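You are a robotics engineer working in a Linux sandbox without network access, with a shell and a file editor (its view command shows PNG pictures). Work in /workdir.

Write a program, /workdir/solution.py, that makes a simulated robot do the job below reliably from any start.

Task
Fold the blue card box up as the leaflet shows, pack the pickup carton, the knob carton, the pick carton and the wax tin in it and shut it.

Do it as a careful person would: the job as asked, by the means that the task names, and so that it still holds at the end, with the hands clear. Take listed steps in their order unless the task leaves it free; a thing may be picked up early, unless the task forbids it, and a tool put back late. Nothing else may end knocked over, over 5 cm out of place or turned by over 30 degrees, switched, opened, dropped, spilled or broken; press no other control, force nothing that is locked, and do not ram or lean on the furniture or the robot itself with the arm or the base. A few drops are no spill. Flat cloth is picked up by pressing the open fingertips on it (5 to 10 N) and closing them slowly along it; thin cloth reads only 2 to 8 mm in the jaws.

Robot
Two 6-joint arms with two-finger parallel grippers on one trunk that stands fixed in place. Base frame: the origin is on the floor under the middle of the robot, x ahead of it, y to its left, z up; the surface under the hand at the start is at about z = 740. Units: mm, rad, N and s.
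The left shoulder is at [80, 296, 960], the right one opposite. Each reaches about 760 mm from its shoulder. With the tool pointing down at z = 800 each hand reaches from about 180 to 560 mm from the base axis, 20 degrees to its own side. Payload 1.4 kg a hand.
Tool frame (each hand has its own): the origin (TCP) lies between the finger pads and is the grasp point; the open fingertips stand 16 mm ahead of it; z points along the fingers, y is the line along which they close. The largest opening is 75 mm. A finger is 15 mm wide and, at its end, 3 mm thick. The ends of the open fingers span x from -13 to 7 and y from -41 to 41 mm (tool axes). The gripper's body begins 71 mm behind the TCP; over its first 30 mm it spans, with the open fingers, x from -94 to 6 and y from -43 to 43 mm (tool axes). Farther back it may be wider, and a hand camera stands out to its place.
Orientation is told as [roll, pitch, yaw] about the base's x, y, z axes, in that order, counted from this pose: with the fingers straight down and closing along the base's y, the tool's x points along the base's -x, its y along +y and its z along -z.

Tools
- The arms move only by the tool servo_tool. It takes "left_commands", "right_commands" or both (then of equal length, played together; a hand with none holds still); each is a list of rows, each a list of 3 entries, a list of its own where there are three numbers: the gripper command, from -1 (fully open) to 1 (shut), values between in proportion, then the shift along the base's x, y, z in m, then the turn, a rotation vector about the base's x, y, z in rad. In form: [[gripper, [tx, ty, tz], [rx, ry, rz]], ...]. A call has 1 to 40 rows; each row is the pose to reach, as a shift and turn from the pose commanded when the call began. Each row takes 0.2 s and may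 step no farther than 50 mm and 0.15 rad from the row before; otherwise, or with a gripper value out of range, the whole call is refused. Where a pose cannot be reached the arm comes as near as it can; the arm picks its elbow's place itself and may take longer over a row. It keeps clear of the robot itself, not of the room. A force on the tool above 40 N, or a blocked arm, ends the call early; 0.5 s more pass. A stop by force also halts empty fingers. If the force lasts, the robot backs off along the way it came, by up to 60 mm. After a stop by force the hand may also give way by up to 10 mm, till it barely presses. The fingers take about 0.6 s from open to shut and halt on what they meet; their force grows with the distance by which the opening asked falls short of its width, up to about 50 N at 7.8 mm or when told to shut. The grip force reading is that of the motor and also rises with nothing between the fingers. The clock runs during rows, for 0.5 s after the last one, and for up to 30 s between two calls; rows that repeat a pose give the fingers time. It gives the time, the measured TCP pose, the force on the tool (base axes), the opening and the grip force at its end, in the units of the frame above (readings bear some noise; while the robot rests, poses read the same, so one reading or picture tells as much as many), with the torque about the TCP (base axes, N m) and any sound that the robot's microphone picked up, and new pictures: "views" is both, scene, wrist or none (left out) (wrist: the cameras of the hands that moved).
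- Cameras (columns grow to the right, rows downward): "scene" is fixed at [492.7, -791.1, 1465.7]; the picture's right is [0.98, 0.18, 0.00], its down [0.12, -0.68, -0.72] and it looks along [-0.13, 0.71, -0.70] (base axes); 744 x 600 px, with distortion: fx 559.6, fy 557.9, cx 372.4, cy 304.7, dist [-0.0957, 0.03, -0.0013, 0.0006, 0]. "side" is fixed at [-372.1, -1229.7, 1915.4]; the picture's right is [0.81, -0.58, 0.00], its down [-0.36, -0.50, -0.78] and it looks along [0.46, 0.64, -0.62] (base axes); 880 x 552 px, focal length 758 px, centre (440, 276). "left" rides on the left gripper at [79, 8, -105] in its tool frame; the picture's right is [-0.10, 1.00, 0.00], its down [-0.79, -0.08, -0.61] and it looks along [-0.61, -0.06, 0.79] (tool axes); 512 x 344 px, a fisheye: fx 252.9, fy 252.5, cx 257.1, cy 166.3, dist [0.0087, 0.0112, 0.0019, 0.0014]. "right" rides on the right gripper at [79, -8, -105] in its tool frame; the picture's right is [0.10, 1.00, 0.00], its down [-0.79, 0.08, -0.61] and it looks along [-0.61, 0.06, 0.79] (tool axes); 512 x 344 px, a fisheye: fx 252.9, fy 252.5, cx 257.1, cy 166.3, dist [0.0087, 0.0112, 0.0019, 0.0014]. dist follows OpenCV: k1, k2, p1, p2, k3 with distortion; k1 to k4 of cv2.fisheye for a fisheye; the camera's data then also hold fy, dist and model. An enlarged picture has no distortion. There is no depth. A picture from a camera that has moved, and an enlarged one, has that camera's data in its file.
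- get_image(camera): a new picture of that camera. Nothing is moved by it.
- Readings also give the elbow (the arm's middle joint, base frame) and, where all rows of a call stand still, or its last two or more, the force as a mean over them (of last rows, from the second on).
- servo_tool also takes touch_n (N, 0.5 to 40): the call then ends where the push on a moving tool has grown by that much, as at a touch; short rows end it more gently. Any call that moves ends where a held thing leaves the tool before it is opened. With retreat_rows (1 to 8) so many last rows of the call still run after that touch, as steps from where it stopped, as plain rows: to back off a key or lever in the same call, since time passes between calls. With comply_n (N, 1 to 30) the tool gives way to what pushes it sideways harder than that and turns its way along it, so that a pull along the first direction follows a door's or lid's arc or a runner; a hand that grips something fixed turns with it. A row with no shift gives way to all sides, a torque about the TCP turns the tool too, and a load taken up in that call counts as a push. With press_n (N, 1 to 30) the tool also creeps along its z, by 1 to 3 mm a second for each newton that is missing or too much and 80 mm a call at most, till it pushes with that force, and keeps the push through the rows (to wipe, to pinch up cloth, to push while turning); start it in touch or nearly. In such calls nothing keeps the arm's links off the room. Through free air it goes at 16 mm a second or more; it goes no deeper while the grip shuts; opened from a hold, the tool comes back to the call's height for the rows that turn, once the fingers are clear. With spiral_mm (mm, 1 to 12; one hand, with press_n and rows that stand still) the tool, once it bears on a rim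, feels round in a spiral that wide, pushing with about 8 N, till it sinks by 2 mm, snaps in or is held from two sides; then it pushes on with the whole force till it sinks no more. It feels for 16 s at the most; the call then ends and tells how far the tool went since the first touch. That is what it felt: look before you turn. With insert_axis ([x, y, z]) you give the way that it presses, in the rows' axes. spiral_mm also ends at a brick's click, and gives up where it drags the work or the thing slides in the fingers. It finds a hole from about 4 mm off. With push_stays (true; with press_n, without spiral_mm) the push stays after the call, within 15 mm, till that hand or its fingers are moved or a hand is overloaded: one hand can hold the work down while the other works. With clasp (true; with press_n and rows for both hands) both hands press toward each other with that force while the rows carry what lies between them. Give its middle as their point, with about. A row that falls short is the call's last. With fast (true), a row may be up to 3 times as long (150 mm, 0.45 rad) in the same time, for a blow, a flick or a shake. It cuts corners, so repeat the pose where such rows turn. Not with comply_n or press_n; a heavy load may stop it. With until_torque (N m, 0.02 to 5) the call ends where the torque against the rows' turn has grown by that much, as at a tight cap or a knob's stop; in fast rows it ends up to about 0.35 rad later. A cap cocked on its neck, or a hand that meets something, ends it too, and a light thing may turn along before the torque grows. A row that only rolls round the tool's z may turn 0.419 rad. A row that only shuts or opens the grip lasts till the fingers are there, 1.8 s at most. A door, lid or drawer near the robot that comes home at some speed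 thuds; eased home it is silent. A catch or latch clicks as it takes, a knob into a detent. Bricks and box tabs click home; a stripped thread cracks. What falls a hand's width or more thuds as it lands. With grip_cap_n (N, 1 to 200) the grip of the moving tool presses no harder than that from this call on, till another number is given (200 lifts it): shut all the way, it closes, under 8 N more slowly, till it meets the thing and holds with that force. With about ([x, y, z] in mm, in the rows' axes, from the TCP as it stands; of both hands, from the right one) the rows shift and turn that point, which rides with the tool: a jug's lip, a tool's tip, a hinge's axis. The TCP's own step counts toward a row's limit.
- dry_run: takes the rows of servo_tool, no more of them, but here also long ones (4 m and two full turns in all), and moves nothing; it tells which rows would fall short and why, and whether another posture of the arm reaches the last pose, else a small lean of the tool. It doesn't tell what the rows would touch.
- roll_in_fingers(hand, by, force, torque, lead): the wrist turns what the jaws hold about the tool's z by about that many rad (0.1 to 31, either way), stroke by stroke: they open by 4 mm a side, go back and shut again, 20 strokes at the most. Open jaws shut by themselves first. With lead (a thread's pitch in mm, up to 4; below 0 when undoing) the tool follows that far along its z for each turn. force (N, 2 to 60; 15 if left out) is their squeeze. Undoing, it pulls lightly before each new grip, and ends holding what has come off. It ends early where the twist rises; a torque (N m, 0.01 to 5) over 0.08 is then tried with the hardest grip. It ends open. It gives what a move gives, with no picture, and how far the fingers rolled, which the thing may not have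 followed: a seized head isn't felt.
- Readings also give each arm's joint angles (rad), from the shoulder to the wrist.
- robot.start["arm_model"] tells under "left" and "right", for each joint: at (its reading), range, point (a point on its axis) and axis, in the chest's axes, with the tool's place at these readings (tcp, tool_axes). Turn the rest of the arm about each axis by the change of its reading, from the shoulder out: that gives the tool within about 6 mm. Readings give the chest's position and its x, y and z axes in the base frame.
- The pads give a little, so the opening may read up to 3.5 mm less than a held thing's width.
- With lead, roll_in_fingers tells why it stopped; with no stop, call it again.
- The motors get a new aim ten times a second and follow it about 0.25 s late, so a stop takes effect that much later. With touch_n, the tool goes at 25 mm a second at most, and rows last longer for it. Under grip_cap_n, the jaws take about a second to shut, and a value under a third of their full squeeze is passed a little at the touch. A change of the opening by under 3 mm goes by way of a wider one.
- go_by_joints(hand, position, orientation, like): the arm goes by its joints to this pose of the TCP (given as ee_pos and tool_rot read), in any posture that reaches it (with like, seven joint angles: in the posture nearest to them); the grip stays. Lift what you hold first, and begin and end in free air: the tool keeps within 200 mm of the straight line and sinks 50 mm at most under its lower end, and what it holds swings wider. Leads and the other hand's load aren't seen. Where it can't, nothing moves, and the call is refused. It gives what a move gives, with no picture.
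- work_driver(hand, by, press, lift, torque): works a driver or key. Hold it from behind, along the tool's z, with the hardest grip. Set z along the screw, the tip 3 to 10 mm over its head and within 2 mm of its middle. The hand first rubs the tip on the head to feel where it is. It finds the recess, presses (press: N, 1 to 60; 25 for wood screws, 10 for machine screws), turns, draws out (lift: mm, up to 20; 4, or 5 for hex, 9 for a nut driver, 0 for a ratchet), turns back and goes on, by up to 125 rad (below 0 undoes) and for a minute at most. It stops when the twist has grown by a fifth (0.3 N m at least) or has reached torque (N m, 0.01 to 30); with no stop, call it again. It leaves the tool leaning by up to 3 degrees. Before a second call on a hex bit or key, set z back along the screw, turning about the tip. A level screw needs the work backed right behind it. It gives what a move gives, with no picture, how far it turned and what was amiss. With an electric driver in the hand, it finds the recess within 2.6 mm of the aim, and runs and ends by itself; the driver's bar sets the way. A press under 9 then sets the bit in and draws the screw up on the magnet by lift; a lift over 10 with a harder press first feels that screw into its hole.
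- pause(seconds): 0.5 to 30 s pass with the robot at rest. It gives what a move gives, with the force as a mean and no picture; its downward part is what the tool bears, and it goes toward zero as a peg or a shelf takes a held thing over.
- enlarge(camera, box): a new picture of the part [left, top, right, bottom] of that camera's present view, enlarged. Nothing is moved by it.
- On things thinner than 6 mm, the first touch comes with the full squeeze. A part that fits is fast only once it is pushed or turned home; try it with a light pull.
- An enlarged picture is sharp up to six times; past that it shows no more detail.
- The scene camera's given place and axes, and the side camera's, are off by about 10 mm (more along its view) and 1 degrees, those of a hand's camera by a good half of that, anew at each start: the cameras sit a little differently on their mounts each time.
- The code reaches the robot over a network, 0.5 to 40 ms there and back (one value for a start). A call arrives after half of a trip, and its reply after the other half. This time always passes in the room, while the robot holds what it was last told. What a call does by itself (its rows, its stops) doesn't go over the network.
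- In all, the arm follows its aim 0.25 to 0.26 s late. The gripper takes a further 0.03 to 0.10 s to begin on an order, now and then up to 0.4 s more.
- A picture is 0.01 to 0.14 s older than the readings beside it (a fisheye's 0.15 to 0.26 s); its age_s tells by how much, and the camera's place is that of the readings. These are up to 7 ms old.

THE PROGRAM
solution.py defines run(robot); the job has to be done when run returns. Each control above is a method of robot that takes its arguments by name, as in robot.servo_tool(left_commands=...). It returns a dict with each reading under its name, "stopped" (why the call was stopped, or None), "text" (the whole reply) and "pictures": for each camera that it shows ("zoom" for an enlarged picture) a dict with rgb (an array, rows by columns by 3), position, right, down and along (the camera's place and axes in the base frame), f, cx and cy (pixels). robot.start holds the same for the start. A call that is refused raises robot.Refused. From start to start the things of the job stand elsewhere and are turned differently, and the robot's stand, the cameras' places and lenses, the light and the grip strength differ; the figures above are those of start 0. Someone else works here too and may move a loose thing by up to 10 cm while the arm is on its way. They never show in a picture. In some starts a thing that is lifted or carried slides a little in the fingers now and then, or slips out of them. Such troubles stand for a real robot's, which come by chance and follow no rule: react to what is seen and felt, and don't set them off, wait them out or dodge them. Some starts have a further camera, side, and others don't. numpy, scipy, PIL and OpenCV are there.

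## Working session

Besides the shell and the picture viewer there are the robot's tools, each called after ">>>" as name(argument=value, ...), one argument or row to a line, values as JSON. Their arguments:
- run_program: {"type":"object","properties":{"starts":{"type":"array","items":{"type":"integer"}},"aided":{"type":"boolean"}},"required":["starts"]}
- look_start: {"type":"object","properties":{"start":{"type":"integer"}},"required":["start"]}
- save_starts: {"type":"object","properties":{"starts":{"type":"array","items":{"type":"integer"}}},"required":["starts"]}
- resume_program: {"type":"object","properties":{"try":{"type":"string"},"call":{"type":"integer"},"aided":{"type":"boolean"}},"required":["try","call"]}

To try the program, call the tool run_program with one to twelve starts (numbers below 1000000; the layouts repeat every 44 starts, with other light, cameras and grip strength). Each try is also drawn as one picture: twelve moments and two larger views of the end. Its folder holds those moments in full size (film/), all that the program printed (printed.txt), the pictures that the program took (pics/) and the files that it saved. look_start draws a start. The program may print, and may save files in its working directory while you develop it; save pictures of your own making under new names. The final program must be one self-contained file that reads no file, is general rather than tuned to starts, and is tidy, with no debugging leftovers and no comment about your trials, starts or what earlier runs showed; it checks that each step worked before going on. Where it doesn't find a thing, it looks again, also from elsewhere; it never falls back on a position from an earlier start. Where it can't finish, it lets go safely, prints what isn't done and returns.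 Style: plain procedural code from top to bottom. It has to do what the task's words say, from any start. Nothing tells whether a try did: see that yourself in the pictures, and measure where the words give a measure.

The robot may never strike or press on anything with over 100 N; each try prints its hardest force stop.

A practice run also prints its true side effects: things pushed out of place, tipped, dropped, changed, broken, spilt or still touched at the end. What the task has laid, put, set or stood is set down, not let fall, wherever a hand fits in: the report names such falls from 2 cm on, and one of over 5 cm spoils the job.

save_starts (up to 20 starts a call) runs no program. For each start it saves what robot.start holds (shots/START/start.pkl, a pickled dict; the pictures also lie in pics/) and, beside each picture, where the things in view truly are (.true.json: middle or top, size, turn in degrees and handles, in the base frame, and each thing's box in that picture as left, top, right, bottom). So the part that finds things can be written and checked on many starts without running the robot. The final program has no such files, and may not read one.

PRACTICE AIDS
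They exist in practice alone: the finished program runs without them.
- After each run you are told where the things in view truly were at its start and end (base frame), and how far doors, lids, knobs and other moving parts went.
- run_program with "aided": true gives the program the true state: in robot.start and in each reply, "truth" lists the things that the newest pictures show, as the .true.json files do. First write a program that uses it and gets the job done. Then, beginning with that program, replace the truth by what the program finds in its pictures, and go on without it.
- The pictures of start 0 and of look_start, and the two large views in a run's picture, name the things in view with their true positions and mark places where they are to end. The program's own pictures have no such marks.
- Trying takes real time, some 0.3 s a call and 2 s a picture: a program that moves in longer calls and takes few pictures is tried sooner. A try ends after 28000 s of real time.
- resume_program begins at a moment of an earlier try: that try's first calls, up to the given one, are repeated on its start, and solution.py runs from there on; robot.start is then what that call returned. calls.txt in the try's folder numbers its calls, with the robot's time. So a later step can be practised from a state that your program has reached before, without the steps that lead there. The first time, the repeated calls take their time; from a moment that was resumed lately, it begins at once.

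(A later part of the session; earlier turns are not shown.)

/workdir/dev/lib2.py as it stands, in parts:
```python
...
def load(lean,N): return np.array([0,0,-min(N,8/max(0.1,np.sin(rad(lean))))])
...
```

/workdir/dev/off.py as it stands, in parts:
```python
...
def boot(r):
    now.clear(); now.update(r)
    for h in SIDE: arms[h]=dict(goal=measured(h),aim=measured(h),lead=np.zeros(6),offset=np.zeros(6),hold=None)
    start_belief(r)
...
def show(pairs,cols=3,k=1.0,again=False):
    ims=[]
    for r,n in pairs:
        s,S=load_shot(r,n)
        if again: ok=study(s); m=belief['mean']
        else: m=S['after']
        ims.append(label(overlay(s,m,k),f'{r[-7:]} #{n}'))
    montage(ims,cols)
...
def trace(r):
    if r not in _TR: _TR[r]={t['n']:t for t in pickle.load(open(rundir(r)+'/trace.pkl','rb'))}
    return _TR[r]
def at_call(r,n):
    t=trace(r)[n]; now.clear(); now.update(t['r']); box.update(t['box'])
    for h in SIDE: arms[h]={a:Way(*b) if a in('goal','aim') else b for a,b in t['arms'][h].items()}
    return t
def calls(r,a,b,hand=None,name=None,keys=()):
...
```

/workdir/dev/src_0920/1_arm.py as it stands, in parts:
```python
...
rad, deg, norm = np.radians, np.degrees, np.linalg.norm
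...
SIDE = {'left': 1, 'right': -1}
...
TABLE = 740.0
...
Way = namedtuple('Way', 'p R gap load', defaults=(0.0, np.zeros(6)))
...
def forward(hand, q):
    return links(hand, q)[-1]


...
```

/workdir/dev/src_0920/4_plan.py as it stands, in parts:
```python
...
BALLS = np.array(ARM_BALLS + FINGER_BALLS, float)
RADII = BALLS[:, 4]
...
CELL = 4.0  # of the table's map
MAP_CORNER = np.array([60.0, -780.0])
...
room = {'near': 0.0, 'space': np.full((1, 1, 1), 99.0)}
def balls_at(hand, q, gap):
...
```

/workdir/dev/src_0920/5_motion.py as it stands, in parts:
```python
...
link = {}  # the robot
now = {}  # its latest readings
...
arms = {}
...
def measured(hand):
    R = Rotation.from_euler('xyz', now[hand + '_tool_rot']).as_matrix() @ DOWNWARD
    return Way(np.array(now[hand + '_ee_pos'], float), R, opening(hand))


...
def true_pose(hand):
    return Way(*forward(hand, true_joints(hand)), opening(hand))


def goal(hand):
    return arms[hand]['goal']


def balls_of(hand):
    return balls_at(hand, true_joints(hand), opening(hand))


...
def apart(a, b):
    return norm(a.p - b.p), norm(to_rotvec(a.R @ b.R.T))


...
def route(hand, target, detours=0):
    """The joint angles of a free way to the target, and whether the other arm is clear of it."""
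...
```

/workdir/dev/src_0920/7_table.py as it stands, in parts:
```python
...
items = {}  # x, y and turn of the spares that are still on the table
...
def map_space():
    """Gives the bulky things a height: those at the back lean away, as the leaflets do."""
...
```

View /tmp/m.png

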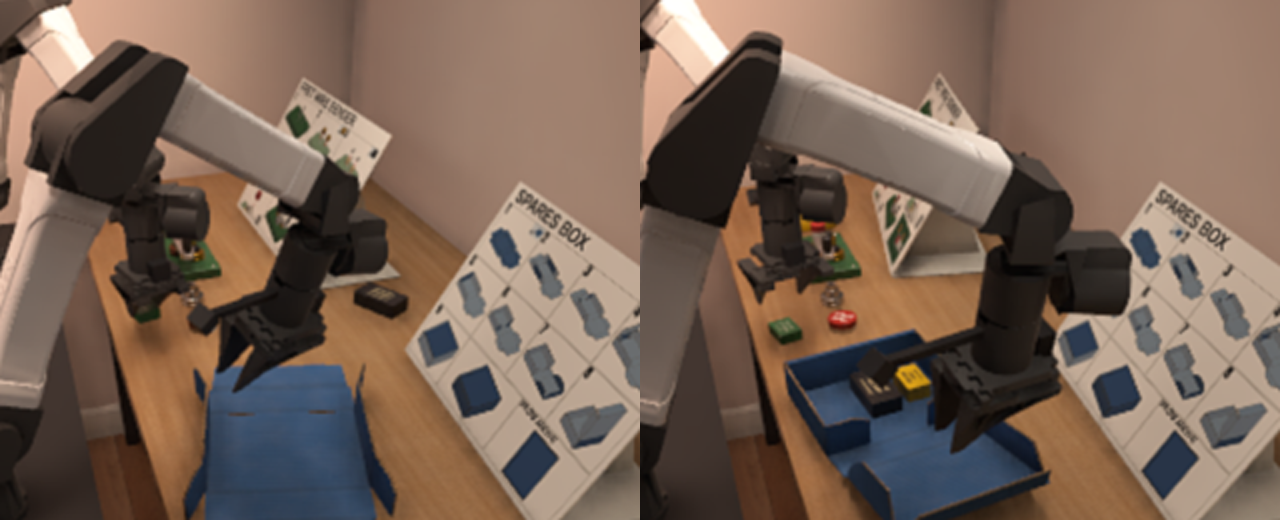

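View /tmp/m2.png

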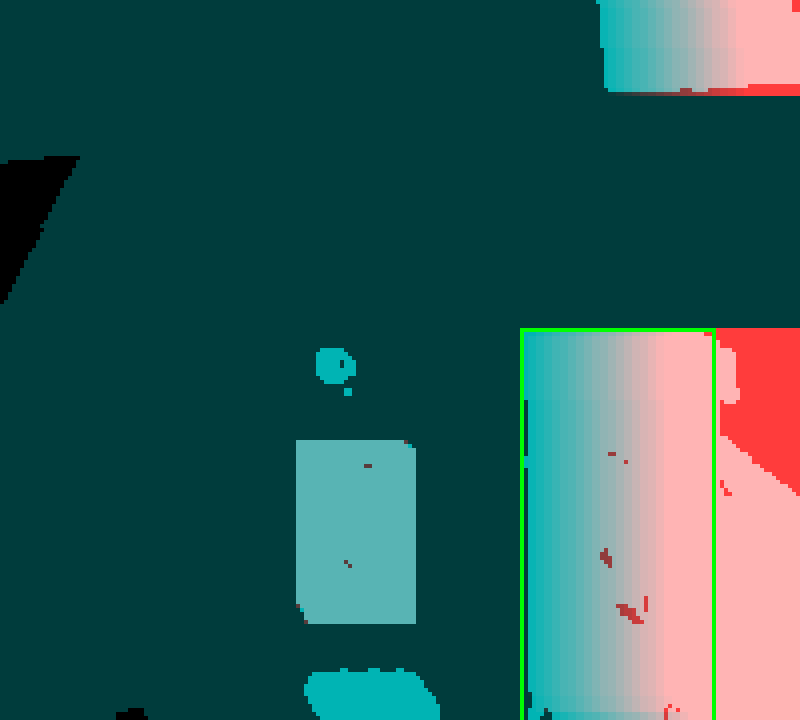

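```bash
cd /workdir/dev; cat > t15.py <<'E'
exec(open('off.py').read())
boot(pickle.load(open('/workdir/shots/0/start.pkl','rb')))
r='102_start18'
S=pickle.load(open(f'/workdir/runs/{r}/state7.pkl','rb'))
for a,b in ((belief,'belief'),(box,'box'),(items,'items'),(room,'room')): a.update(S[b])
map_space(); link['lots']=S['lots']
at_call(r,517); target=goal('left')
at_call(r,516); print(arms['left']['offset'],deg(arms['left']['offset']))
q,free=route('left',target)
for qi in q:
    B=balls_at('left',qi,75)
    cells=np.moveaxis(B - np.r_[MAP_CORNER, TABLE], -1, 0) / (2 * CELL)
    sp=ndimage.map_coordinates(room['space'], cells, order=1, mode='nearest') - RADII
    i=sp.argmin(); print(forward('left',qi)[0],'min',round(sp[i]),i,B[i],RADII[i],deg(qi))
for n in (509,514,515,516):
    at_call(r,n); B=balls_of('left'); print(n); 
    for i in np.argsort(-(B[:,1]+RADII)*(B[:,0]>590))[:6]: print('   ',i,BALLS[i],B[i],B[i,1]+RADII[i])
    P=true_pose('left'); print('   corners',[P.p+P.R@c for c in ((-94,43,-71),(-94,-43,-71),(-94,43,-101),(-94,-43,-101))])
    print([ (x['centre'],x['yaw']) for x in now['truth'] if x['name']=='pickup carton'], P.p)
E
python3 t15.py; grep "item pickup" ../runs/102_start18/log.txt | tail -6
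```

```text
[ 0.  0. -0.  0.  0. -0.] [ 0.4  0.4 -0.6  1.2  0.4 -1.5]
[686.8 142.5 840.4] min 7 48 [685.9 209.4 881.9] 12.0 [  9.2  62.9  52.9  17.   65.1 -21.3]
[687.1 142.4 855.1] min 7 48 [686.2 209.3 896.6] 12.0 [  9.2  62.   51.2  19.6  65.1 -21.3]
[686.8 142.5 869.9] min 7 48 [685.9 209.4 911.3] 12.0 [  9.2  61.2  49.4  22.1  65.1 -21.3]
[677.6 157.3 869.4] min -2 48 [678.9 223.1 912.6] 12.0 [  7.9  58.9  52.8  23.3  64.1 -24.5]
[667.6 171.6 869.1] min -4 48 [671.  236.3 913.8] 12.0 [  6.7  56.7  56.1  24.5  63.1 -27.6]
[656.7 185.4 868.9] min -11 42 [672.3 231.8 889.9] 6.5 [  5.4  54.4  59.4  25.6  62.  -30.8]
[645.  198.6 868.9] min -15 39 [668.8 234.5 876.6] 4.5 [  4.1  52.2  62.7  26.8  61.  -34. ]
[632.7 211.2 868.9] min -17 36 [663.5 237.7 864.6] 3.0 [  2.9  49.9  66.1  27.9  60.  -37.2]
[619.6 223.1 868.9] min -9 36 [651.1 248.8 864.7] 3.0 [  1.6  47.7  69.4  29.1  59.  -40.3]
[605.9 234.3 869.1] min 8 37 [643.1 252.2 873. ] 3.0 [  0.3  45.4  72.7  30.2  58.  -43.5]
[591.6 244.7 869.2] min 19 38 [634.3 254.3 881.2] 3.0 [ -0.9  43.2  76.1  31.4  57.  -46.7]
[576.8 254.4 869.4] min 32 38 [619.8 262.8 881.1] 3.0 [ -2.2  40.9  79.4  32.6  56.  -49.9]
[561.5 263.3 869.7] min 45 38 [604.8 270.5 881. ] 3.0 [ -3.4  38.7  82.7  33.7  55.  -53. ]
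[545.7 271.4 869.9] min 59 38 [589.3 277.4 881. ] 3.0 [ -4.7  36.4  86.   34.9  54.  -56.2]
[529.5 278.6 870.2] min 71 13 [455.9 405.5 905.8] 15.0 [ -6.   34.2  89.4  36.   53.  -59.4]
[513.  285.  870.4] min 71 13 [442.8 413.8 906.1] 15.0 [ -7.2  31.9  92.7  37.2  51.9 -62.5]
[496.3 290.5 870.6] min 71 13 [429.4 421.1 906. ] 15.0 [ -8.5  29.7  96.   38.3  50.9 -65.7]
[479.3 295.2 870.8] min 70 13 [415.6 427.6 905.5] 15.0 [ -9.7  27.4  99.3  39.5  49.9 -68.9]
[462.1 299.  871. ] min 60 36 [498.8 315.9 865. ] 3.0 [-11.   25.2 102.7  40.7  48.9 -72.1]
[444.8 301.8 871.2] min 52 36 [481.9 317.9 865. ] 3.0 [-12.3  22.9 106.   41.8  47.9 -75.2]
[427.5 303.8 871.2] min 47 36 [464.9 319.1 864.9] 3.0 [-13.5  20.7 109.3  43.   46.9 -78.4]
[410.1 305.  871.3] min 47 36 [447.8 319.4 864.9] 3.0 [-14.8  18.4 112.7  44.1  45.9 -81.6]
[392.8 305.2 871.3] min 47 36 [430.8 318.9 864.8] 3.0 [-16.   16.2 116.   45.3  44.9 -84.8]
[375.7 304.7 871.2] min 47 36 [413.9 317.5 864.8] 3.0 [-17.3  13.9 119.3  46.4  43.9 -87.9]
[358.7 303.3 871.1] min 48 36 [397.2 315.4 864.7] 3.0 [-18.6  11.7 122.6  47.6  42.9 -91.1]
[341.9 301.  870.9] min 50 36 [380.6 312.5 864.6] 3.0 [-19.8   9.4 126.   48.8  41.8 -94.3]
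[325.4 298.  870.6] min 51 36 [364.3 308.9 864.5] 3.0 [-21.1   7.2 129.3  49.9  40.8 -97.5]
[309.2 294.3 870.3] min 54 36 [348.3 304.6 864.4] 3.0 [ -22.3    4.9  132.6   51.1   39.8 -100.6]
[293.4 289.8 869.9] min 61 36 [332.7 299.6 864.2] 3.0 [ -23.6    2.7  136.    52.2   38.8 -103.8]
[293.9 290.  858.9] min 54 39 [331.6 311.5 864.3] 4.5 [ -23.6    4.4  137.1   49.3   38.8 -103.8]
[293.9 290.  848. ] min 46 39 [331.6 311.5 853.4] 4.5 [ -23.6    6.2  138.3   46.3   38.8 -103.8]
[293.4 289.8 837.4] min 40 39 [331.1 311.3 842.8] 4.5 [ -23.6    8.   139.4   43.4   38.8 -103.8]
509
    10 [  3. -10.   0.   2.  35.   0.] [601.6 213.5 957.3] 248.52358912146514
    9 [  2.  67.   0. -48.  33.   0.] [ 635.5  207.2 1030.3] 240.21444402222488
    8 [  2.  71.   0. -79.  36.   0.] [ 660.7  203.2 1012.2] 239.15695703261056
    11 [  3.   0.   0. -26.  31.   0.] [624.9 197.9 947.4] 228.924329964933
    14 [   4.   41.    0. -116.    7.    0.] [600.1 220.1 865.5] 227.1012451644634
    48 [  4.  -5.  12. -61.  12.   1.] [686.5 209.7 868. ] 221.73607481142682
   corners [array([717.4, 173.8, 944.2]), array([660.6, 109.2, 943.9]), array([699.7, 189.4, 962.7]), array([642.9, 124.8, 962.4])]
[([690.0, 140.0, 753.0], 120.0)] [687.8 143.2 826.3]
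514
    10 [  3. -10.   0.   2.  35.   0.] [599.8 214.2 899. ] 249.20522215977726
    9 [  2.  67.   0. -48.  33.   0.] [635.  207.7 971.4] 240.7065626080986
    8 [  2.  71.   0. -79.  36.   0.] [659.9 203.7 952.8] 239.71916709294595
    11 [  3.   0.   0. -26.  31.   0.] [622.9 198.6 888.7] 229.5785970922918
    14 [   4.   41.    0. -116.    7.    0.] [596.2 220.3 807.3] 227.25373997638616
    48 [  4.  -5.  12. -61.  12.   1.] [682.6 210.3 807.8] 222.2732611616141
   corners [array([715.5, 174.9, 883.5]), array([658.9, 110. , 884.8]), array([698. , 190.4, 902.3]), array([641.5, 125.6, 903.6])]
[([690.0, 140.0, 753.0], 120.0)] [683.2 143.5 766.4]
515
    10 [  3. -10.   0.   2.  35.   0.] [600.7 214.3 898.8] 249.25098924026142
    9 [  2.  67.   0. -48.  33.   0.] [634.8 207.9 971.7] 240.93843122443593
    8 [  2.  71.   0. -79.  36.   0.] [659.9 203.9 953.5] 239.91459276311252
    11 [  3.   0.   0. -26.  31.   0.] [624.  198.6 888.8] 229.56161709184508
    14 [   4.   41.    0. -116.    7.    0.] [598.3 219.8 806.9] 226.7860752599882
    16 [  4.  -5.  35. -80.  11.   0.] [664.2 209.  820.6] 220.036385691163
   corners [array([716.6, 174.9, 885. ]), array([660.1, 110. , 885.9]), array([698.9, 190.5, 903.5]), array([642.4, 125.7, 904.4])]
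[([695.0, 139.0, 753.0], 138.0)] [686.  142.9 767.7]
516
    10 [  3. -10.   0.   2.  35.   0.] [599.5 214.8 957.9] 249.78025902734072
    9 [  2.  67.   0. -48.  33.   0.] [ 637.2  207.9 1029. ] 240.90630562382478
    8 [  2.  71.   0. -79.  36.   0.] [ 661.4  204.  1009.5] 240.0483787316087
    11 [  3.   0.   0. -26.  31.   0.] [622.2 199.2 946.7] 230.1529386502516
    14 [   4.   41.    0. -116.    7.    0.] [592.7 221.3 866.4] 228.2569232400529
    16 [  4.  -5.  35. -80.  11.   0.] [659.1 210.2 876.7] 221.1620818053716
   corners [array([714.4, 175.2, 938.2]), array([657.8, 110.5, 941.2]), array([697.7, 190.7, 957.7]), array([641.1, 126.1, 960.7])]
[([686.0, 141.0, 804.0], 137.0)] [678.1 144.5 822.2]
 508   929     item pickup carton 0.93 [692. 133. 118.] [690. 140. 753. 120.]
 526   955    item pickup carton 0.94 [301. 272. 107.] [300. 274. 753. 106.]
 528   961   item pickup carton 0.96 [302. 270. 105.] [300. 274. 753. 106.]
 545   982  item pickup carton 0.90 [375. -61.  98.] [378. -45. 756.  98.]
```

```bash
cd /workdir/dev; grep -v " item " ../runs/102_start8/log.txt | sed 's/np.float64(\([-0-9]*\)[.0-9e-]*)/\1/g; s/hand: //; s/  */ /g' | awk '/== 5/{p=1} /== 6/{p=0} p' | grep -v "crease\|hold_down" | cut -c1-170
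```

```text
 348 648 == 5 the wings and the flap cpu 69
 348 648 fold wing+ 89 164 170 (368 -60 8)
 348 648 choose_place -> 0 (382 -119 1) 1s
 348 648 make_room -> P(12 {right, flip: 1, along: 0, pitch: 3} None) 2s
 348 648 lift wing+ right {right, flip: 1, along: 0, pitch: 3}
 350 656 look#54r ok 68/73 383(-11) -120(-10) 1(-2) WT=90/94 IW=90/85
 364 673 STOP stopped (right hand): the force on the tool passed its limit at 40 N (the readings are from after the stop); the commanded pose is
 367 677 look#55r ok 45/47 384(-11) -121(-10) 2(-1) WT=90/94 IW=90/85 W+=14/14
 367 677 bend wing+ 164 (368 -60 8)
 367 677 choose_place -> 0 (384 -121 2) 1s
 367 677 make_room -> P(8 {right, flip: 1, along: 0, pitch: -12} (-60, -185)) 2s
 369 686 look#56l ok 57/59 382(-13) -120(-9) 2(-1)
 375 695 look#57r ok 67/67 384(-11) -122(-10) 2(-2)
 396 714 overbend 16 calls 13N true 14
 400 723 look#58r ok 67/67 384(-11) -122(-10) 2(-2) W+=16/14
 400 723 bend wing+ 164 (368 -60 8)
 400 723 choose_place -> 0 (384 -122 2) 1s
 400 723 make_room -> P(8 {right, flip: 1, along: 0, pitch: -12} (-60, -185)) 2s
 402 727 look#59l ok 56/56 383(-12) -122(-10) 2(-2)
 408 734 look#60r ok 67/67 385(-10) -123(-9) 2(-2)
 429 752 overbend 16 calls 14N true 14
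 433 762 look#61r ok 67/67 385(-11) -124(-10) 2(-2) W+=15/14
 433 762 choose_place -> 0 (385 -124 2) 1s
 433 762 make_room -> P(9 {right, flip: 1, along: 0, pitch: 3} None) 2s
 434 771 lift wing+ right {right, flip: 1, along: 0, pitch: 3}
 436 773 look#62r ok 52/54 386(-10) -125(-11) 2(-2)
 455 799 look#63r ok 39/41 379(+3) -121(-16) 1(-3) W+=6?/12
 457 806 look#64r ok 81/82 373(-3) -118(-13) 2(-2) W+=9/12
 457 806 choose_place -> 0 (373 -118 2) 1s
 457 806 make_room -> P(12 {right, flip: 1, along: 0, pitch: 3} None) 2s
 457 806 lift wing+ right {right, flip: 1, along: 0, pitch: -3}
 459 816 look#65r ok 62/62 372(-4) -118(-13) 2(-2)
 478 843 look#66r BAD 0/49 372(+6) -118(-38) 2(+5) W+=5?/11
 480 850 look#67r ok 50/51 359(-7) -87(-7) -5(-2) W+=5?/11
 482 854 look#68r ok 83/84 358(-8) -88(-8) -5(-2) W+=8/11
 482 854 choose_place -> 0 (358 -88 -5) 1s
 482 854 make_room -> P(19 {right, flip: 1, along: 0, pitch: 3} None) 1s
 482 854 lift wing+ right {right, flip: 1, along: 0, pitch: 0}
 484 860 look#69r ok 54/56 358(-8) -89(-9) -5(-2) W+=11/11
 503 887 look#70r ok 46/49 358(-8) -90(-10) -4(-1) W+=12/11
 503 887 choose_place -> 0 (358 -90 -4) 1s
 503 887 make_room -> P(19 {right, flip: 1, along: 0, pitch: 3} None) 1s
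 503 887 lift wing+ right {right, flip: 1, along: 0, pitch: 6}
 505 892 look#71r ok 49/50 357(-9) -90(-10) -4(-1)
 524 920 look#72r BAD 0/49 357(-2) -90(-28) -4(+3) W+=5?/11
 526 925 look#73r ok 94/101 351(-8) -76(-14) -8(-1) WT=90/94 IW=90/86 W+=4
 526 925 choose_place -> 0 (351 -76 -8) 1s
 526 925 make_room -> P(19 {right, flip: 1, along: 0, pitch: 3} None) 1s
 526 925 lift wing+ right {right, flip: 1, along: 0, pitch: 3}
 528 932 look#74r ok 52/58 350(-9) -74(-12) -9(-2) W+=7/11
 547 959 look#75r ok 46/51 350(-9) -72(-10) -9(-2) W+=12?/11
 549 966 look#76r ok 89/93 350(-9) -71(-9) -9(-2) WT=90/94 IW=90/86 W+=11/11
 549 966 choose_place -> 0 (350 -71 -9) 1s
 549 966 make_room -> P(19 {right, flip: 1, along: 0, pitch: 3} None) 1s
 549 966 lift wing+ right {right, flip: 1, along: 0, pitch: -3}
 551 972 look#77r ok 56/60 349(-10) -71(-9) -9(-2)
 570 999 look#78r ok 47/50 350(-9) -70(-8) -9(-2) W+=12/11
 570 999 choose_place -> 0 (350 -70 -9) 1s
 570 999 make_room -> P(19 {right, flip: 1, along: 0, pitch: 3} None) 1s
 570 999 lift wing+ right {right, flip: 1, along: 0, pitch: 0}
 572 1004 look#79r ok 53/56 349(-10) -71(-9) -9(-2)
 591 1031 look#80r ok 47/50 350(-9) -70(-8) -9(-2) W+=13/11
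 591 1031 bend wing+ 164 (368 -60 8)
 591 1031 choose_place -> 0 (350 -70 -9) 0s
 591 1031 make_room -> P(17 {right, flip: 1, along: 0, pitch: 0} (0, -155)) 1s
 593 1041 look#81l ok 90/93 349(-10) -69(-7) -9(-2) IW=90/86 W+=10/11
 599 1049 look#82r ok 63/65 349(-10) -71(-9) -9(-2) IW=90/86
 620 1068 overbend 16 calls 13N true 11
 624 1077 look#83r ok 75/76 349(-10) -72(-9) -9(-2) IW=90/86 W+=14/11
 624 1077 choose_place -> 0 (349 -72 -9) 0s
 624 1077 make_room -> P(19 {right, flip: 1, along: 0, pitch: 3} None) 1s
 625 1085 lift wing+ right {right, flip: 1, along: 0, pitch: 3}
 627 1087 look#84r ok 45/49 349(-10) -71(-8) -9(-2) W+=15/11
 646 1115 look#85r ok 46/50 350(-9) -72(-9) -9(-2) W+=13/11
 646 1115 choose_place -> 0 (350 -72 -9) 1s
 646 1115 make_room -> P(19 {right, flip: 1, along: 0, pitch: 3} None) 1s
 646 1115 lift wing+ right {right, flip: 1, along: 0, pitch: -3}
 648 1119 look#86r ok 60/61 350(-9) -71(-8) -9(-2)
 667 1147 look#87r ok 47/51 350(-9) -71(-8) -9(-2) W+=13/11
 667 1147 choose_place -> 0 (350 -71 -9) 1s
 667 1147 make_room -> P(19 {right, flip: 1, along: 0, pitch: 3} None) 1s
 667 1147 lift wing+ right {right, flip: 1, along: 0, pitch: 0}
 669 1152 look#88r ok 50/54 350(-9) -71(-8) -9(-2)
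 688 1178 look#89r ok 47/51 350(-9) -71(-8) -9(-2) W+=12/11
 688 1178 choose_place -> 0 (350 -71 -9) 1s
 688 1178 make_room -> P(19 {right, flip: 1, along: 0, pitch: 3} None) 1s
 688 1178 lift wing+ right {right, flip: 1, along: 0, pitch: 6}
 690 1183 look#90r ok 46/49 350(-9) -71(-8) -9(-2)
 709 1210 look#91r ok 47/50 350(-9) -72(-9) -9(-2) W+=13/11
 709 1210 choose_place -> 0 (350 -72 -9) 1s
 709 1210 make_room -> P(19 {right, flip: 1, along: 0, pitch: 3} None) 1s
 709 1210 lift wing+ right {right, flip: 1, along: 0, pitch: 3}
 711 1214 look#92r ok 50/52 350(-9) -71(-8) -9(-2)
 730 1242 look#93r ok 46/51 350(-9) -71(-8) -9(-2) W+=13/11
 730 1242 choose_place -> 0 (350 -71 -9) 1s
 730 1242 make_room -> P(19 {right, flip: 1, along: 0, pitch: 3} None) 1s
 730 1242 lift wing+ right {right, flip: 1, along: 0, pitch: -3}
 732 1247 look#94r ok 59/60 350(-9) -71(-8) -9(-2)
 751 1274 look#95r ok 47/50 350(-9) -71(-8) -9(-2) W+=12/11
 751 1274 choose_place -> 0 (350 -71 -9) 1s
 751 1274 make_room -> P(19 {right, flip: 1, along: 0, pitch: 3} None) 1s
 751 1274 lift wing+ right {right, flip: 1, along: 0, pitch: 0}
 753 1278 look#96r ok 53/56 350(-9) -71(-8) -9(-2)
 772 1305 look#97r ok 47/50 350(-9) -71(-8) -9(-2) W+=13/11
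 772 1305 bend wing+ 164 (368 -60 8)
 772 1305 choose_place -> 0 (350 -71 -9) 1s
 772 1305 make_room -> P(17 {right, flip: 1, along: 0, pitch: 0} (0, -155)) 1s
 774 1313 look#98l ok 83/89 349(-10) -71(-8) -9(-2) IW=90/86
 778 1316 STOP stopped in row 9 (left hand): the arm was blocked (hand on something outside); the commanded pose is now the measured one
 780 1320 !! Setback stopped in row 9 (left hand): the arm was blocked (hand on something outside); the commanded pose is now the measured one
 780 1320 back_off
 785 1326 bend wing+ 164 (368 -60 8)
 787 1332 look#99l ok 92/121 352(-8) -72(-8) -9(-2) WT=90/94 IW=90/86
 787 1332 choose_place -> 0 (352 -72 -9) 0s
 787 1332 make_room -> P(17 {right, flip: 1, along: 0, pitch: 0} (0, -155)) 1s
 789 1338 look#100l ok 89/92 350(-10) -72(-8) -9(-2) IW=90/86
 793 1344 look#101r ok 64/69 349(-11) -74(-9) -9(-2) IW=90/86
 800 1354 overbend 3 calls 5N true 159
 804 1363 look#102r ok 63/63 348(-12) -75(-10) -9(-2) IW=90/86 W+=90/92
 804 1363 fold wing- 89 164 170 (368 -60 8)
 804 1363 choose_place -> 0 (368 -60 8) 4s
 804 1363 move_box (368 -60 8)
 807 1378 look#103r ok 68/88 348(-12) -74(-9) -9(-2) WT=90/94 IW=90/86
 815 1387 look#104r ok 70/89 367(-12) -59(-7) 7(-2) IW=90/87
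 815 1387 make_room -> P(7 {right, flip: 1, along: -12, pitch: 3} None) 6s
 815 1387 lift wing- right {right, flip: 1, along: -12, pitch: 3}
 817 1394 look#105r ok 73/77 370(-9) -63(-11) 8(-1)
 835 1417 look#106r ok 32/34 368(-10) -65(-14) 7(-2) W-=18/18
 835 1417 bend wing- 164 (368 -60 8)
 835 1417 choose_place -> 0 (368 -65 7) 1s
 835 1417 make_room -> P(11 {right, flip: -1, along: 0, pitch: 0} (30, -155)) 2s
 838 1430 look#107l ok 41/44 368(-10) -64(-13) 7(-2) IW=90/87
 844 1439 look#108r ok 74/76 370(-10) -64(-10) 7(-2) IW=90/87
 854 1450 overbend 7 calls 6N true 163
 858 1460 look#109r ok 83/85 370(-10) -64(-10) 9(-2) W-=94/94
 858 1460 fold flap 52 103 115 (368 -60 8)
 858 1460 choose_place -> 0 (370 -64 9) 0s
 858 1460 make_room -> P(19 {right, flip: -1, along: 0, pitch: 3} None) 1s
 859 1466 lift flap right {right, flip: -1, along: 0, pitch: 3}
 861 1470 look#110r ok 89/92 371(-9) -65(-11) 9(-2)
 877 1494 look#111r ok 44/44 370(-10) -66(-11) 9(-2) FL=21/19
 877 1494 bend flap 103 (368 -60 8)
 877 1494 choose_place -> 0 (370 -66 9) 0s
 877 1494 make_room -> P(17 {right, flip: -1, along: 0, pitch: 0} (0, -155)) 1s
 880 1504 look#112l ok 90/92 369(-11) -65(-10) 10(-1)
 885 1511 look#113r ok 98/104 370(-11) -65(-9) 10(-1)
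 892 1520 overbend 4 calls 5N true 98
 896 1529 look#114r ok 83/87 370(-11) -67(-11) 9(-2) FL=57/56
```

```bash
cd /workdir/dev; cat > t16.py <<'E'
exec(open('off.py').read())
r=sys.argv[1]; calls(r,int(sys.argv[2]),int(sys.argv[3]),sys.argv[4],sys.argv[5],[sys.argv[5]]+sys.argv[6:])
E
python3 t16.py 102_start8 350 384 right wing+ lid back | sed 's/  */ /g'; echo;  python3 t16.py 102_start8 792 802 right wing+ lid back| sed 's/  */ /g'; echo; python3 t16.py 102_start8 484 503 right wing+ | sed 's/  */ /g'
```

```text
350 r 1 goal [-0. 21.9 46.5] g68 load [0. 0. 0.] err [ 1. -2.5 -1. ] rot [-0.3 0. -0.3] gap 68.3 ff 0.0 F [-0.8 -2.3 0.9] W+=0 LID=-0 
351 r 2 goal [ 0. 21.9 7.5] g68 load [0. 0. 0.] err [ 1.3 -0.9 1.3] rot [ 0.1 0.1 -0.4] gap 68.3 ff 0.2 F [-1.3 1.7 1. ] W+=0 LID=-0 
352 r 1 goal [ 0. 21.9 7.5] g68 load [0. 0. 0.] err [ 1.1 0.3 -0.2] rot [ 0.2 -0. -0.2] gap 68.3 ff 0.0 F [ 0.1 -0.5 1.6] W+=0 LID=-0 
353 r 7 goal [ 0. 21.9 0. ] g68 load [ 0. 0. -11.] err [ 2.3 -0.8 -1.4] rot [-0. -0.4 -0.1] gap 68.3 ff 0.1 F [ 1.1 2.6 11.5] W+=0 LID=0 
354 r 2 goal [-0. 21.9 -2.4] g68 load [ -0. 0. -16.] err [ 2.8 -1.2 -0.6] rot [-0.1 -0.6 -0.1] gap 68.3 ff 0.1 F [-1.1 -2.8 17.8] W+=0 LID=0 
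355 r 1 goal [ 0. 21.4 -3.1] g65 load [ -0. 0. -16.] err [ 2.8 -0.6 -0.1] rot [-0.1 -0.6 -0.1] gap 64.8 ff 2.7 F [ 0.2 -1. 18.2] W+=0 LID=0 
356 r 1 goal [ 0. 20.9 -3.2] g61 load [ -0. 0. -16.] err [ 3. -0.3 0.1] rot [-0.3 -0.6 -0.1] gap 61.6 ff 3.8 F [ 1. 1.8 18.1] W+=0 LID=0 
357 r 1 goal [ 0. 20.4 -3.3] g58 load [ -0. 0. -16.] err [ 3.1 -0.2 0.4] rot [-0.1 -0.7 -0.1] gap 58.1 ff 3.4 F [ 1.5 6.3 16.6] W+=0 LID=0 
358 r 1 goal [ 0. 19.9 -3.3] g54 load [ -0. 0. -16.] err [2.8 1.3 0.9] rot [ 0.3 -0.7 -0.1] gap 55.9 ff 10.8 F [ 1.3 7.1 16.5] W+=1 LID=0 
359 r 1 goal [-0. 20.4 -3.2] g51 load [ -0. 0. -16.] err [3.2 1.8 0.6] rot [ 0.4 -0.7 -0.1] gap 52.1 ff 5.9 F [-1.3 -3.7 15.9] W+=0 LID=-0 
360 r 1 goal [-0. 22.1 -3.2] g48 load [ -0. 0. -16.] err [2.8 0.9 0.2] rot [ 0. -0.4 -0.1] gap 49.1 ff 6.5 F [-1.2 -6.3 16.8] W+=0 LID=0 
361 r 1 goal [ 0. 23.8 -3.5] g44 load [ -0. 0. -16.] err [3.1 1.1 1.2] rot [-0.1 -0.7 -0.1] gap 45.4 ff 6.4 F [ 1. 5.5 18.1] W+=2 LID=0 
362 r 1 goal [ 0. 25.5 -3.8] g41 load [ -0. 0. -16.] err [2.9 0. 1.5] rot [-0.1 -0.6 -0.1] gap 42.9 ff 8.0 F [-0.2 1.5 17.6] W+=2 LID=0 
363 r 13 goal [-0. 18.7 12.5] g41 load [ 0. -2.3 -13.3] err [ 3.8 -2.2 1.2] rot [-0.4 -0.4 -0.6] gap 31.6 ff 0.1 F [1.9 3.4 5.5] W+=25 LID=0 
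364 r pause goal [-0. 18.7 12.5] g41 load [ 0. -2.3 -13.3] err [4. 1.7 5.2] rot [ 0.9 -0.2 -0.4] gap 41.3 ff 0.0 F [-0.2 -0.2 1. ] W+=14 LID=0 stopped (right hand): the force on the t
365 r 5 goal [ 0. 22.7 24.6] g62 load [0. 0. 0.] err [11.3 52.1 38.6] rot [11.1 -0.4 -0.9] gap 62.4 ff 0.1 F [-0.9 -3.4 0. ] W+=14 BW=-0 
366 r 2 goal [ 0. 19.7 70.6] g62 load [0. 0. 0.] err [12. 63.4 45.5] rot [13. -0.8 -0.7] gap 62.4 ff 0.0 F [-0.1 0.8 -5.1] W+=14 BW=-0 
367 r 1 goal [ 0. 19.7 70.6] g62 load [0. 0. 0.] err [13. 63.5 45.2] rot [13. -0.6 -0.7] gap 62.4 ff 0.1 F [-1.1 -0.5 -3. ] W+=14 BW=-0 
374 r 14 goal [ 0. 24.2 56.4] g60 load [0. 0. 0.] err [10.7 61. 48.4] rot [13.2 -0.2 3.1] gap 60.5 ff 0.0 F [0.7 2.4 2.8] W+=14 LID=0 BW=-0 
375 r 1 goal [ 0. 24.2 56.4] g60 load [0. 0. 0.] err [10.7 60.9 48.3] rot [13.2 -0.2 3.1] gap 60.5 ff 0.0 F [0.4 0.6 2.5] W+=14 LID=0 BW=-0 
377 r 3 goal [-0. 24.2 10.4] g60 load [0. 0. 0.] err [10.9 58.3 42.3] rot [12.4 -0.3 3.6] gap 60.5 ff 0.0 F [0.5 2.1 1.4] W+=14 LID=0 BW=-0 
378 r 1 goal [-0. 24.2 10.4] g60 load [0. 0. 0.] err [ 8.2 45.3 32.6] rot [ 9.5 -0.8 3.7] gap 60.5 ff 0.0 F [1.2 0.7 1.3] W+=14 LID=0 BW=-0 
379 r 1 goal [-0. 24.2 10.4] g60 load [0. 0. 0.] err [ 6.5 42.3 30.2] rot [ 9. -0.6 3.8] gap 60.5 ff 0.1 F [1.6 3. 1.8] W+=14 LID=0 BW=-0 
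380 r 15 goal [ -0. -11.9 36.5] g30 load [ 0. -3.8 0. ] err [ 7.4 18.4 35. ] rot [4.2 0.4 4.1] gap 30.0 ff 0.1 F [ 0.7 8.5 -0.2] W+=14 LID=0 BW=-0 
381 r 1 goal [ 0. -15.7 33. ] g30 load [-0. -3.6 0.2] err [ 8.1 19.7 35.6] rot [4.5 0.2 4.2] gap 30.0 ff 0.1 F [-0. 7.8 -1.4] W+=14 LID=0 BW=-0 
382 r 1 goal [ 0. -15.7 33. ] g30 load [-0. -4.4 0.2] err [ 7.5 15. 34.6] rot [4. 0.4 4.1] gap 30.0 ff 0.2 F [ 0.9 3.9 -0.9] W+=14 LID=0 BW=-0 
383 r 1 goal [ 0. -15.7 33. ] g30 load [-0. -5.2 0.3] err [ 7.3 9.4 33.6] rot [2.7 0.6 4.5] gap 30.0 ff 0.0 F [ 0.8 5.8 -0.4] W+=14 LID=0 BW=-0 
384 r 1 goal [ 0. -17.8 33.3] g30 load [ 0. -6.1 -0.1] err [ 6.6 -0.1 32.8] rot [0.8 1. 4.5] gap 30.0 ff 0.1 F [-0.3 8.8 -1.5] W+=14 LID=0 BW=-0 

792 r 12 goal [ 0. 24.8 54.7] g60 load [0. 0. 0.] err [ 0.7 -0.6 -0.8] rot [ 0.2 0.1 -0.3] gap 59.7 ff 0.1 F [-1.5 -9.1 1. ] W+=11 LID=0 BW=-0 
793 r 1 goal [ 0. 24.8 54.7] g60 load [0. 0. 0.] err [ 0.6 0.2 -0.5] rot [ 0.3 0.1 -0.3] gap 59.7 ff 0.0 F [ 0.1 -5.6 0.9] W+=11 LID=0 BW=-0 
795 r 3 goal [-0. 24.7 8.7] g60 load [0. 0. 0.] err [-0.3 1.3 1.5] rot [-0. 0.2 0.1] gap 59.7 ff 0.1 F [-1.2 -0.3 2.2] W+=11 LID=0 BW=-0 
796 r 1 goal [-0. 24.7 8.7] g60 load [0. 0. 0.] err [ 0. -0.2 -0.1] rot [-0.1 0.2 0.1] gap 59.7 ff 0.1 F [ 0.1 -0.4 0.9] W+=11 LID=0 BW=-0 
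797 r 15 goal [ 0. -11.9 37.5] g30 load [ 0. -3.8 0. ] err [ 0.3 -3.6 -0.6] rot [-0.5 0.2 -0. ] gap 30.0 ff 2.5 F [-0.5 9.7 -0.2] W+=90 LID=0 BW=-0 
798 r 2 goal [ 0. -23.2 31.6] g30 load [ 0. -3.8 -0.8] err [-0.3 -1.6 2.3] rot [0.1 0.2 0.2] gap 29.7 ff 1.6 F [0.1 5.3 2. ] W+=105 LID=0 BW=-0 
799 r 2 goal [ 0. -32.1 29.3] g30 load [-0. -3.5 -2.2] err [ 0. -8.7 -3.1] rot [-1.3 0.2 0.2] gap 30.0 ff 2.1 F [-0.7 6.8 1.1] W+=134 LID=0 BW=-0 
800 r 3 goal [ 0. -44. 17.6] g30 load [ 0. -2.2 -4.6] err [-0. -5.3 -4.2] rot [-0.5 -0. -0. ] gap 29.7 ff 1.2 F [1.6 6.3 0.3] W+=159 LID=0 BW=-0 
801 r pause goal [ 0. -44. 17.6] g30 load [ 0. -2.2 -4.6] err [ 0.1 -5.5 -4.3] rot [-0.5 -0.1 -0. ] gap 29.7 ff 1.6 F [-0.7 5.3 1.8] W+=160 LID=0 BW=-0 
802 r 10 goal [-0. -4.8 87.9] g30 load [0. 0. 0.] err [ 0. -0.2 -2.3] rot [-0.3 -0. -0.2] gap 29.7 ff 0.0 F [-1.1 -1.4 -3.1] W+=92 LID=0 BW=-0 

484 r 1 goal [-0. 21.9 46.5] g68 load [0. 0. 0.] err [ 3.1 59.4 46.7] rot [13.3 -0.7 0.8] gap 67.8 ff 0.1 F [-0.1 1.3 1.6] W+=11 
485 r 2 goal [ 0. 21.9 7.5] g68 load [0. 0. 0.] err [ 3.1 59.5 46.9] rot [13.4 -0.8 0.7] gap 67.8 ff 0.1 F [-0.8 1.4 3.2] W+=11 
486 r 1 goal [ 0. 21.9 7.5] g68 load [0. 0. 0.] err [ 3.1 42.7 34.4] rot [10.1 -0.6 0. ] gap 67.8 ff 0.0 F [-0.6 3.1 0.9] W+=11 
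487 r 1 goal [ 0. 21.9 7.5] g68 load [0. 0. 0.] err [ 3.2 42.4 34.2] rot [10. -0.6 0. ] gap 67.8 ff 0.0 F [-1.1 0.4 2.1] W+=11 
488 r 7 goal [ 0. 21.9 0. ] g68 load [ 0. -0. -11.] err [10.1 28.9 14.4] rot [ 7.7 -2.8 0.1] gap 67.8 ff 0.2 F [-1. 1.8 1.1] W+=11 
489 r 4 goal [ 0. 21.9 13.3] g68 load [ 0. 0. -16.] err [13.2 25.8 3.5] rot [ 6.8 -3.7 0.4] gap 67.8 ff 0.0 F [-1.2 0.1 -1.6] W+=11 
490 r 1 goal [ 0. 21.4 16.5] g65 load [ 0. 0. -16.] err [14.5 24.2 1.6] rot [ 6.3 -4.1 0.3] gap 64.8 ff 0.1 F [-0.7 -0.7 -2.5] W+=11 
491 r 1 goal [-0. 20.9 16.4] g61 load [ 0. 0. -16.] err [14.6 25.6 2.4] rot [ 6.4 -4.1 0.3] gap 61.0 ff 0.1 F [-1.8 -0.7 -2.3] W+=11 
492 r 1 goal [-0. 20.4 16.3] g58 load [ 0. 0. -16.] err [14.8 26.4 2.9] rot [ 6.5 -4.1 0.3] gap 57.8 ff 0.1 F [-0.1 -0. -2.1] W+=11 
493 r 1 goal [ 0. 19.9 16.2] g54 load [ 0. 0. -16.] err [14.5 29.1 3.9] rot [ 7. -4.3 0.4] gap 54.8 ff 0.0 F [-0.2 1.6 -2. ] W+=11 
494 r 1 goal [ 0. 20.4 16.4] g51 load [ 0. 0. -16.] err [15.4 40.6 10.4] rot [ 9.3 -4.4 0.2] gap 51.0 ff 0.1 F [-1. -3.8 0.4] W+=11 
495 r 1 goal [-0. 22.1 16.5] g48 load [ 0. 0. -16.] err [15.3 43. 9.3] rot [10.1 -4.4 0.2] gap 47.8 ff 0.0 F [-0.3 -5.9 0.4] W+=11 
496 r 1 goal [-0. 23.8 16.6] g44 load [ 0. 0. -16.] err [15.8 46. 9. ] rot [10.9 -4.6 0.2] gap 44.0 ff 0.0 F [-0.1 -8.4 1.6] W+=11 
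497 r 1 goal [ 0. 25.5 16.6] g41 load [ 0. 0. -16.] err [15.8 47.4 8.4] rot [11.1 -4.5 0.2] gap 40.8 ff 0.1 F [ 0.2 -6.6 0.1] W+=11 
498 r 1 goal [ 0. 27.1 16.7] g38 load [ 0. 0. -16.] err [15.9 47.4 8.9] rot [11.1 -4.5 0.2] gap 37.8 ff 0.1 F [ 0.4 -7. 0.8] W+=11 
499 r 24 goal [-0. 22.6 31.2] g38 load [ 0. -2.3 -13.3] err [ 5.6 -10. -3.3] rot [-2.6 -2.6 0.9] gap 37.8 ff 0.1 F [-0.4 2.5 1.6] W+=11 
500 r pause goal [-0. 22.6 31.2] g38 load [ 0. -2.3 -13.3] err [ 5.4 -10.1 -3.1] rot [-2.4 -2.6 1. ] gap 37.8 ff 0.0 F [-0.1 3. -1.8] W+=11 
501 r 5 goal [ 0. 27.8 44.1] g62 load [0. 0. 0.] err [ 5.2 55.3 41.6] rot [11.3 -1.3 0.1] gap 61.8 ff 0.0 F [-0.7 -0.3 -3.5] W+=11 
502 r 2 goal [ 0. 24.8 90.1] g62 load [0. 0. 0.] err [ 5.6 63.9 47.7] rot [13.1 -1.3 -0.1] gap 61.8 ff 0.1 F [ 0.7 4.2 -3.2] W+=11 
503 r 1 goal [ 0. 24.8 90.1] g62 load [0. 0. 0.] err [ 5.7 64. 47.7] rot [13.1 -1.3 -0.1] gap 61.8 ff 0.1 F [-0.9 1.2 -2.9] W+=11 
```

```bash
cd /workdir/dev; cat > t17.py <<'E'
exec(open('off.py').read())
a=sys.argv[1]; show([(a,int(n)) for n in sys.argv[2:]],3,1.0)
E
python3 t17.py 102_start8 54 55 57 58 69 101
```

```text
(no output)
```

View /tmp/m.png

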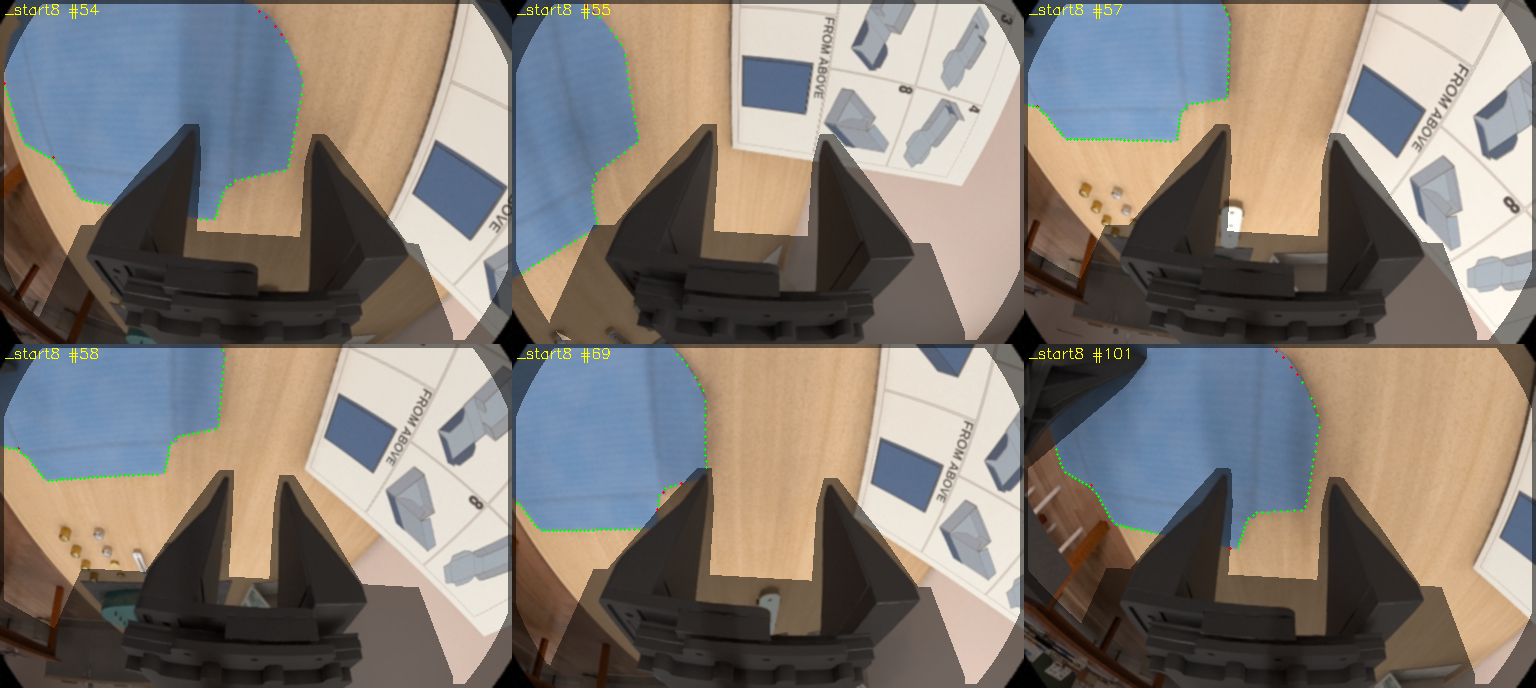

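```bash
cd /workdir/dev; grep -n "link\['robot'\]" src/*; grep -n "def take_shot" -A14 src/6_sight*; cat > t18.py <<'E'
exec(open('off.py').read())
for r in ('102_start10','102_start13','102_start18','102_start8'):
    D=[]
    for n,t in trace(r).items():
        at_call(r,n)
        if now.get('stopped'): print(r,n,t['name'],now['stopped'][:90])
        for h in SIDE:
            if h+'_commands' in t['k'] and not goal(h).load.any() and goal(h).p[2]>790 and t['k'][h+'_commands']>5 and n+1 in trace(r):
                aim=Way(*trace(r)[n+1]['arms'][h]['aim']); far,tu=apart(aim,measured(h)); D.append((far,deg(tu),n))
    D=np.array(D); print(r,len(D),np.percentile(D[:,0],[10,50,90,97,100]),np.percentile(D[:,1],[10,50,90,97,100]),D[np.argsort(-D[:,0])[:8]].tolist() if r[-1]!='8' or '18' in r else '')
E
python3 t18.py | sed 's/\(\.[0-9]\)[0-9]*/\1/g'
```

```text
src/5_motion.py:51:        now.update(link['robot'].go_by_joints(hand=hand, position=now[hand + '_ee_pos'],
src/5_motion.py:53:    except link['robot'].Refused:
src/5_motion.py:70:            now.update(link['robot'].servo_tool(**{hand + '_commands': commands}, **extra))
src/5_motion.py:71:        except link['robot'].Refused as refusal:
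src/5_motion.py:144:    now.update(link['robot'].pause(seconds=seconds))
src/6_sight.py:136:    pictures = now['pictures'] if hand in now['pictures'] else link['robot'].get_image(camera=hand)['pictures']
134:def take_shot(hand):
135-    send(hand, [arms[hand]['aim']], views='wrist')
136-    pictures = now['pictures'] if hand in now['pictures'] else link['robot'].get_image(camera=hand)['pictures']
137-    return make_shot(hand, pictures[hand])
138-
139-
140-def rim_samples(name, spacing=6.0):
141-    """Points round a panel: u, v, the outward direction, and whether the card is cut there."""
142-    corners, rows = PANELS[name].outline, []
143-    hinges = [other for other in FOLDS if name in (other, PANELS[other].parent)]
144-    for a, b in zip(corners, np.roll(corners, -1, 0)):
145-        length = norm(b - a)
146-        along = (b - a) / length
147-        cut = all(np.abs((np.array([a, b]) - PANELS[other].hinge) @ PANELS[other].outward).max() > 0.1 for other in hinges)
148-        rows += [(*(a + along * s), along[1], -along[0], cut) for s in np.arange(4, length - 3, spacing)]
102_start10 272 servo_tool stopped in row 5 (left hand): the held thing left the tool; the commanded pose is now the 
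102_start10 109 [ 2.5  5.2  9.9 11.4 18.7] [0.5 0.9 1.3 1.4 2.1] [[18.6, 2.1, 506.0], [12.9, 1.6, 146.0], [12.8, 1.1, 466.0], [11.4, 1.0, 422.0], [11.3, 0.9, 376.0], [11.1, 1.3, 48.0], [10.9, 1.3, 627.0], [10.7, 1.5, 507.0]]
102_start13 348 servo_tool stopped in row 5 (left hand): the held thing left the tool; the commanded pose is now the 
102_start13 128 [ 2.1  5.2 10.5 13.1 15.1] [0.4 0.9 1.3 1.6 2.2] [[15.0, 2.1, 266.0], [14.8, 1.8, 654.0], [13.2, 1.5, 600.0], [13.2, 1.0, 510.0], [13.0, 1.6, 38.0], [12.5, 1.1, 457.0], [12.4, 1.6, 373.0], [12.2, 0.8, 67.0]]
102_start18 256 servo_tool stopped in row 5 (left hand): the held thing left the tool; the commanded pose is now the 
102_start18 107 [ 1.7  4.7  9.9 12.  29.8] [0.5 0.9 1.4 1.6 3.8] [[29.7, 3.8, 516.0], [13.6, 1.3, 283.0], [12.1, 1.1, 403.0], [12.0, 1.6, 554.0], [11.3, 1.2, 103.0], [10.6, 1.0, 462.0], [10.6, 0.9, 198.0], [10.4, 0.9, 341.0]]
102_start8 123 servo_tool stopped in row 3 (right hand): the force on the tool passed its limit at 40 N (the reading
102_start8 288 servo_tool stopped in row 5 (left hand): the held thing left the tool; the commanded pose is now the 
102_start8 364 pause stopped (right hand): the force on the tool passed its limit at 40 N (the readings are fro
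102_start8 778 servo_tool stopped in row 9 (left hand): the arm was blocked (hand on something outside); the command
102_start8 140 [ 3.5  6.4 73.3 81.9 84.7] [ 0.5  1.  13.3 14.3 14.4] 
```

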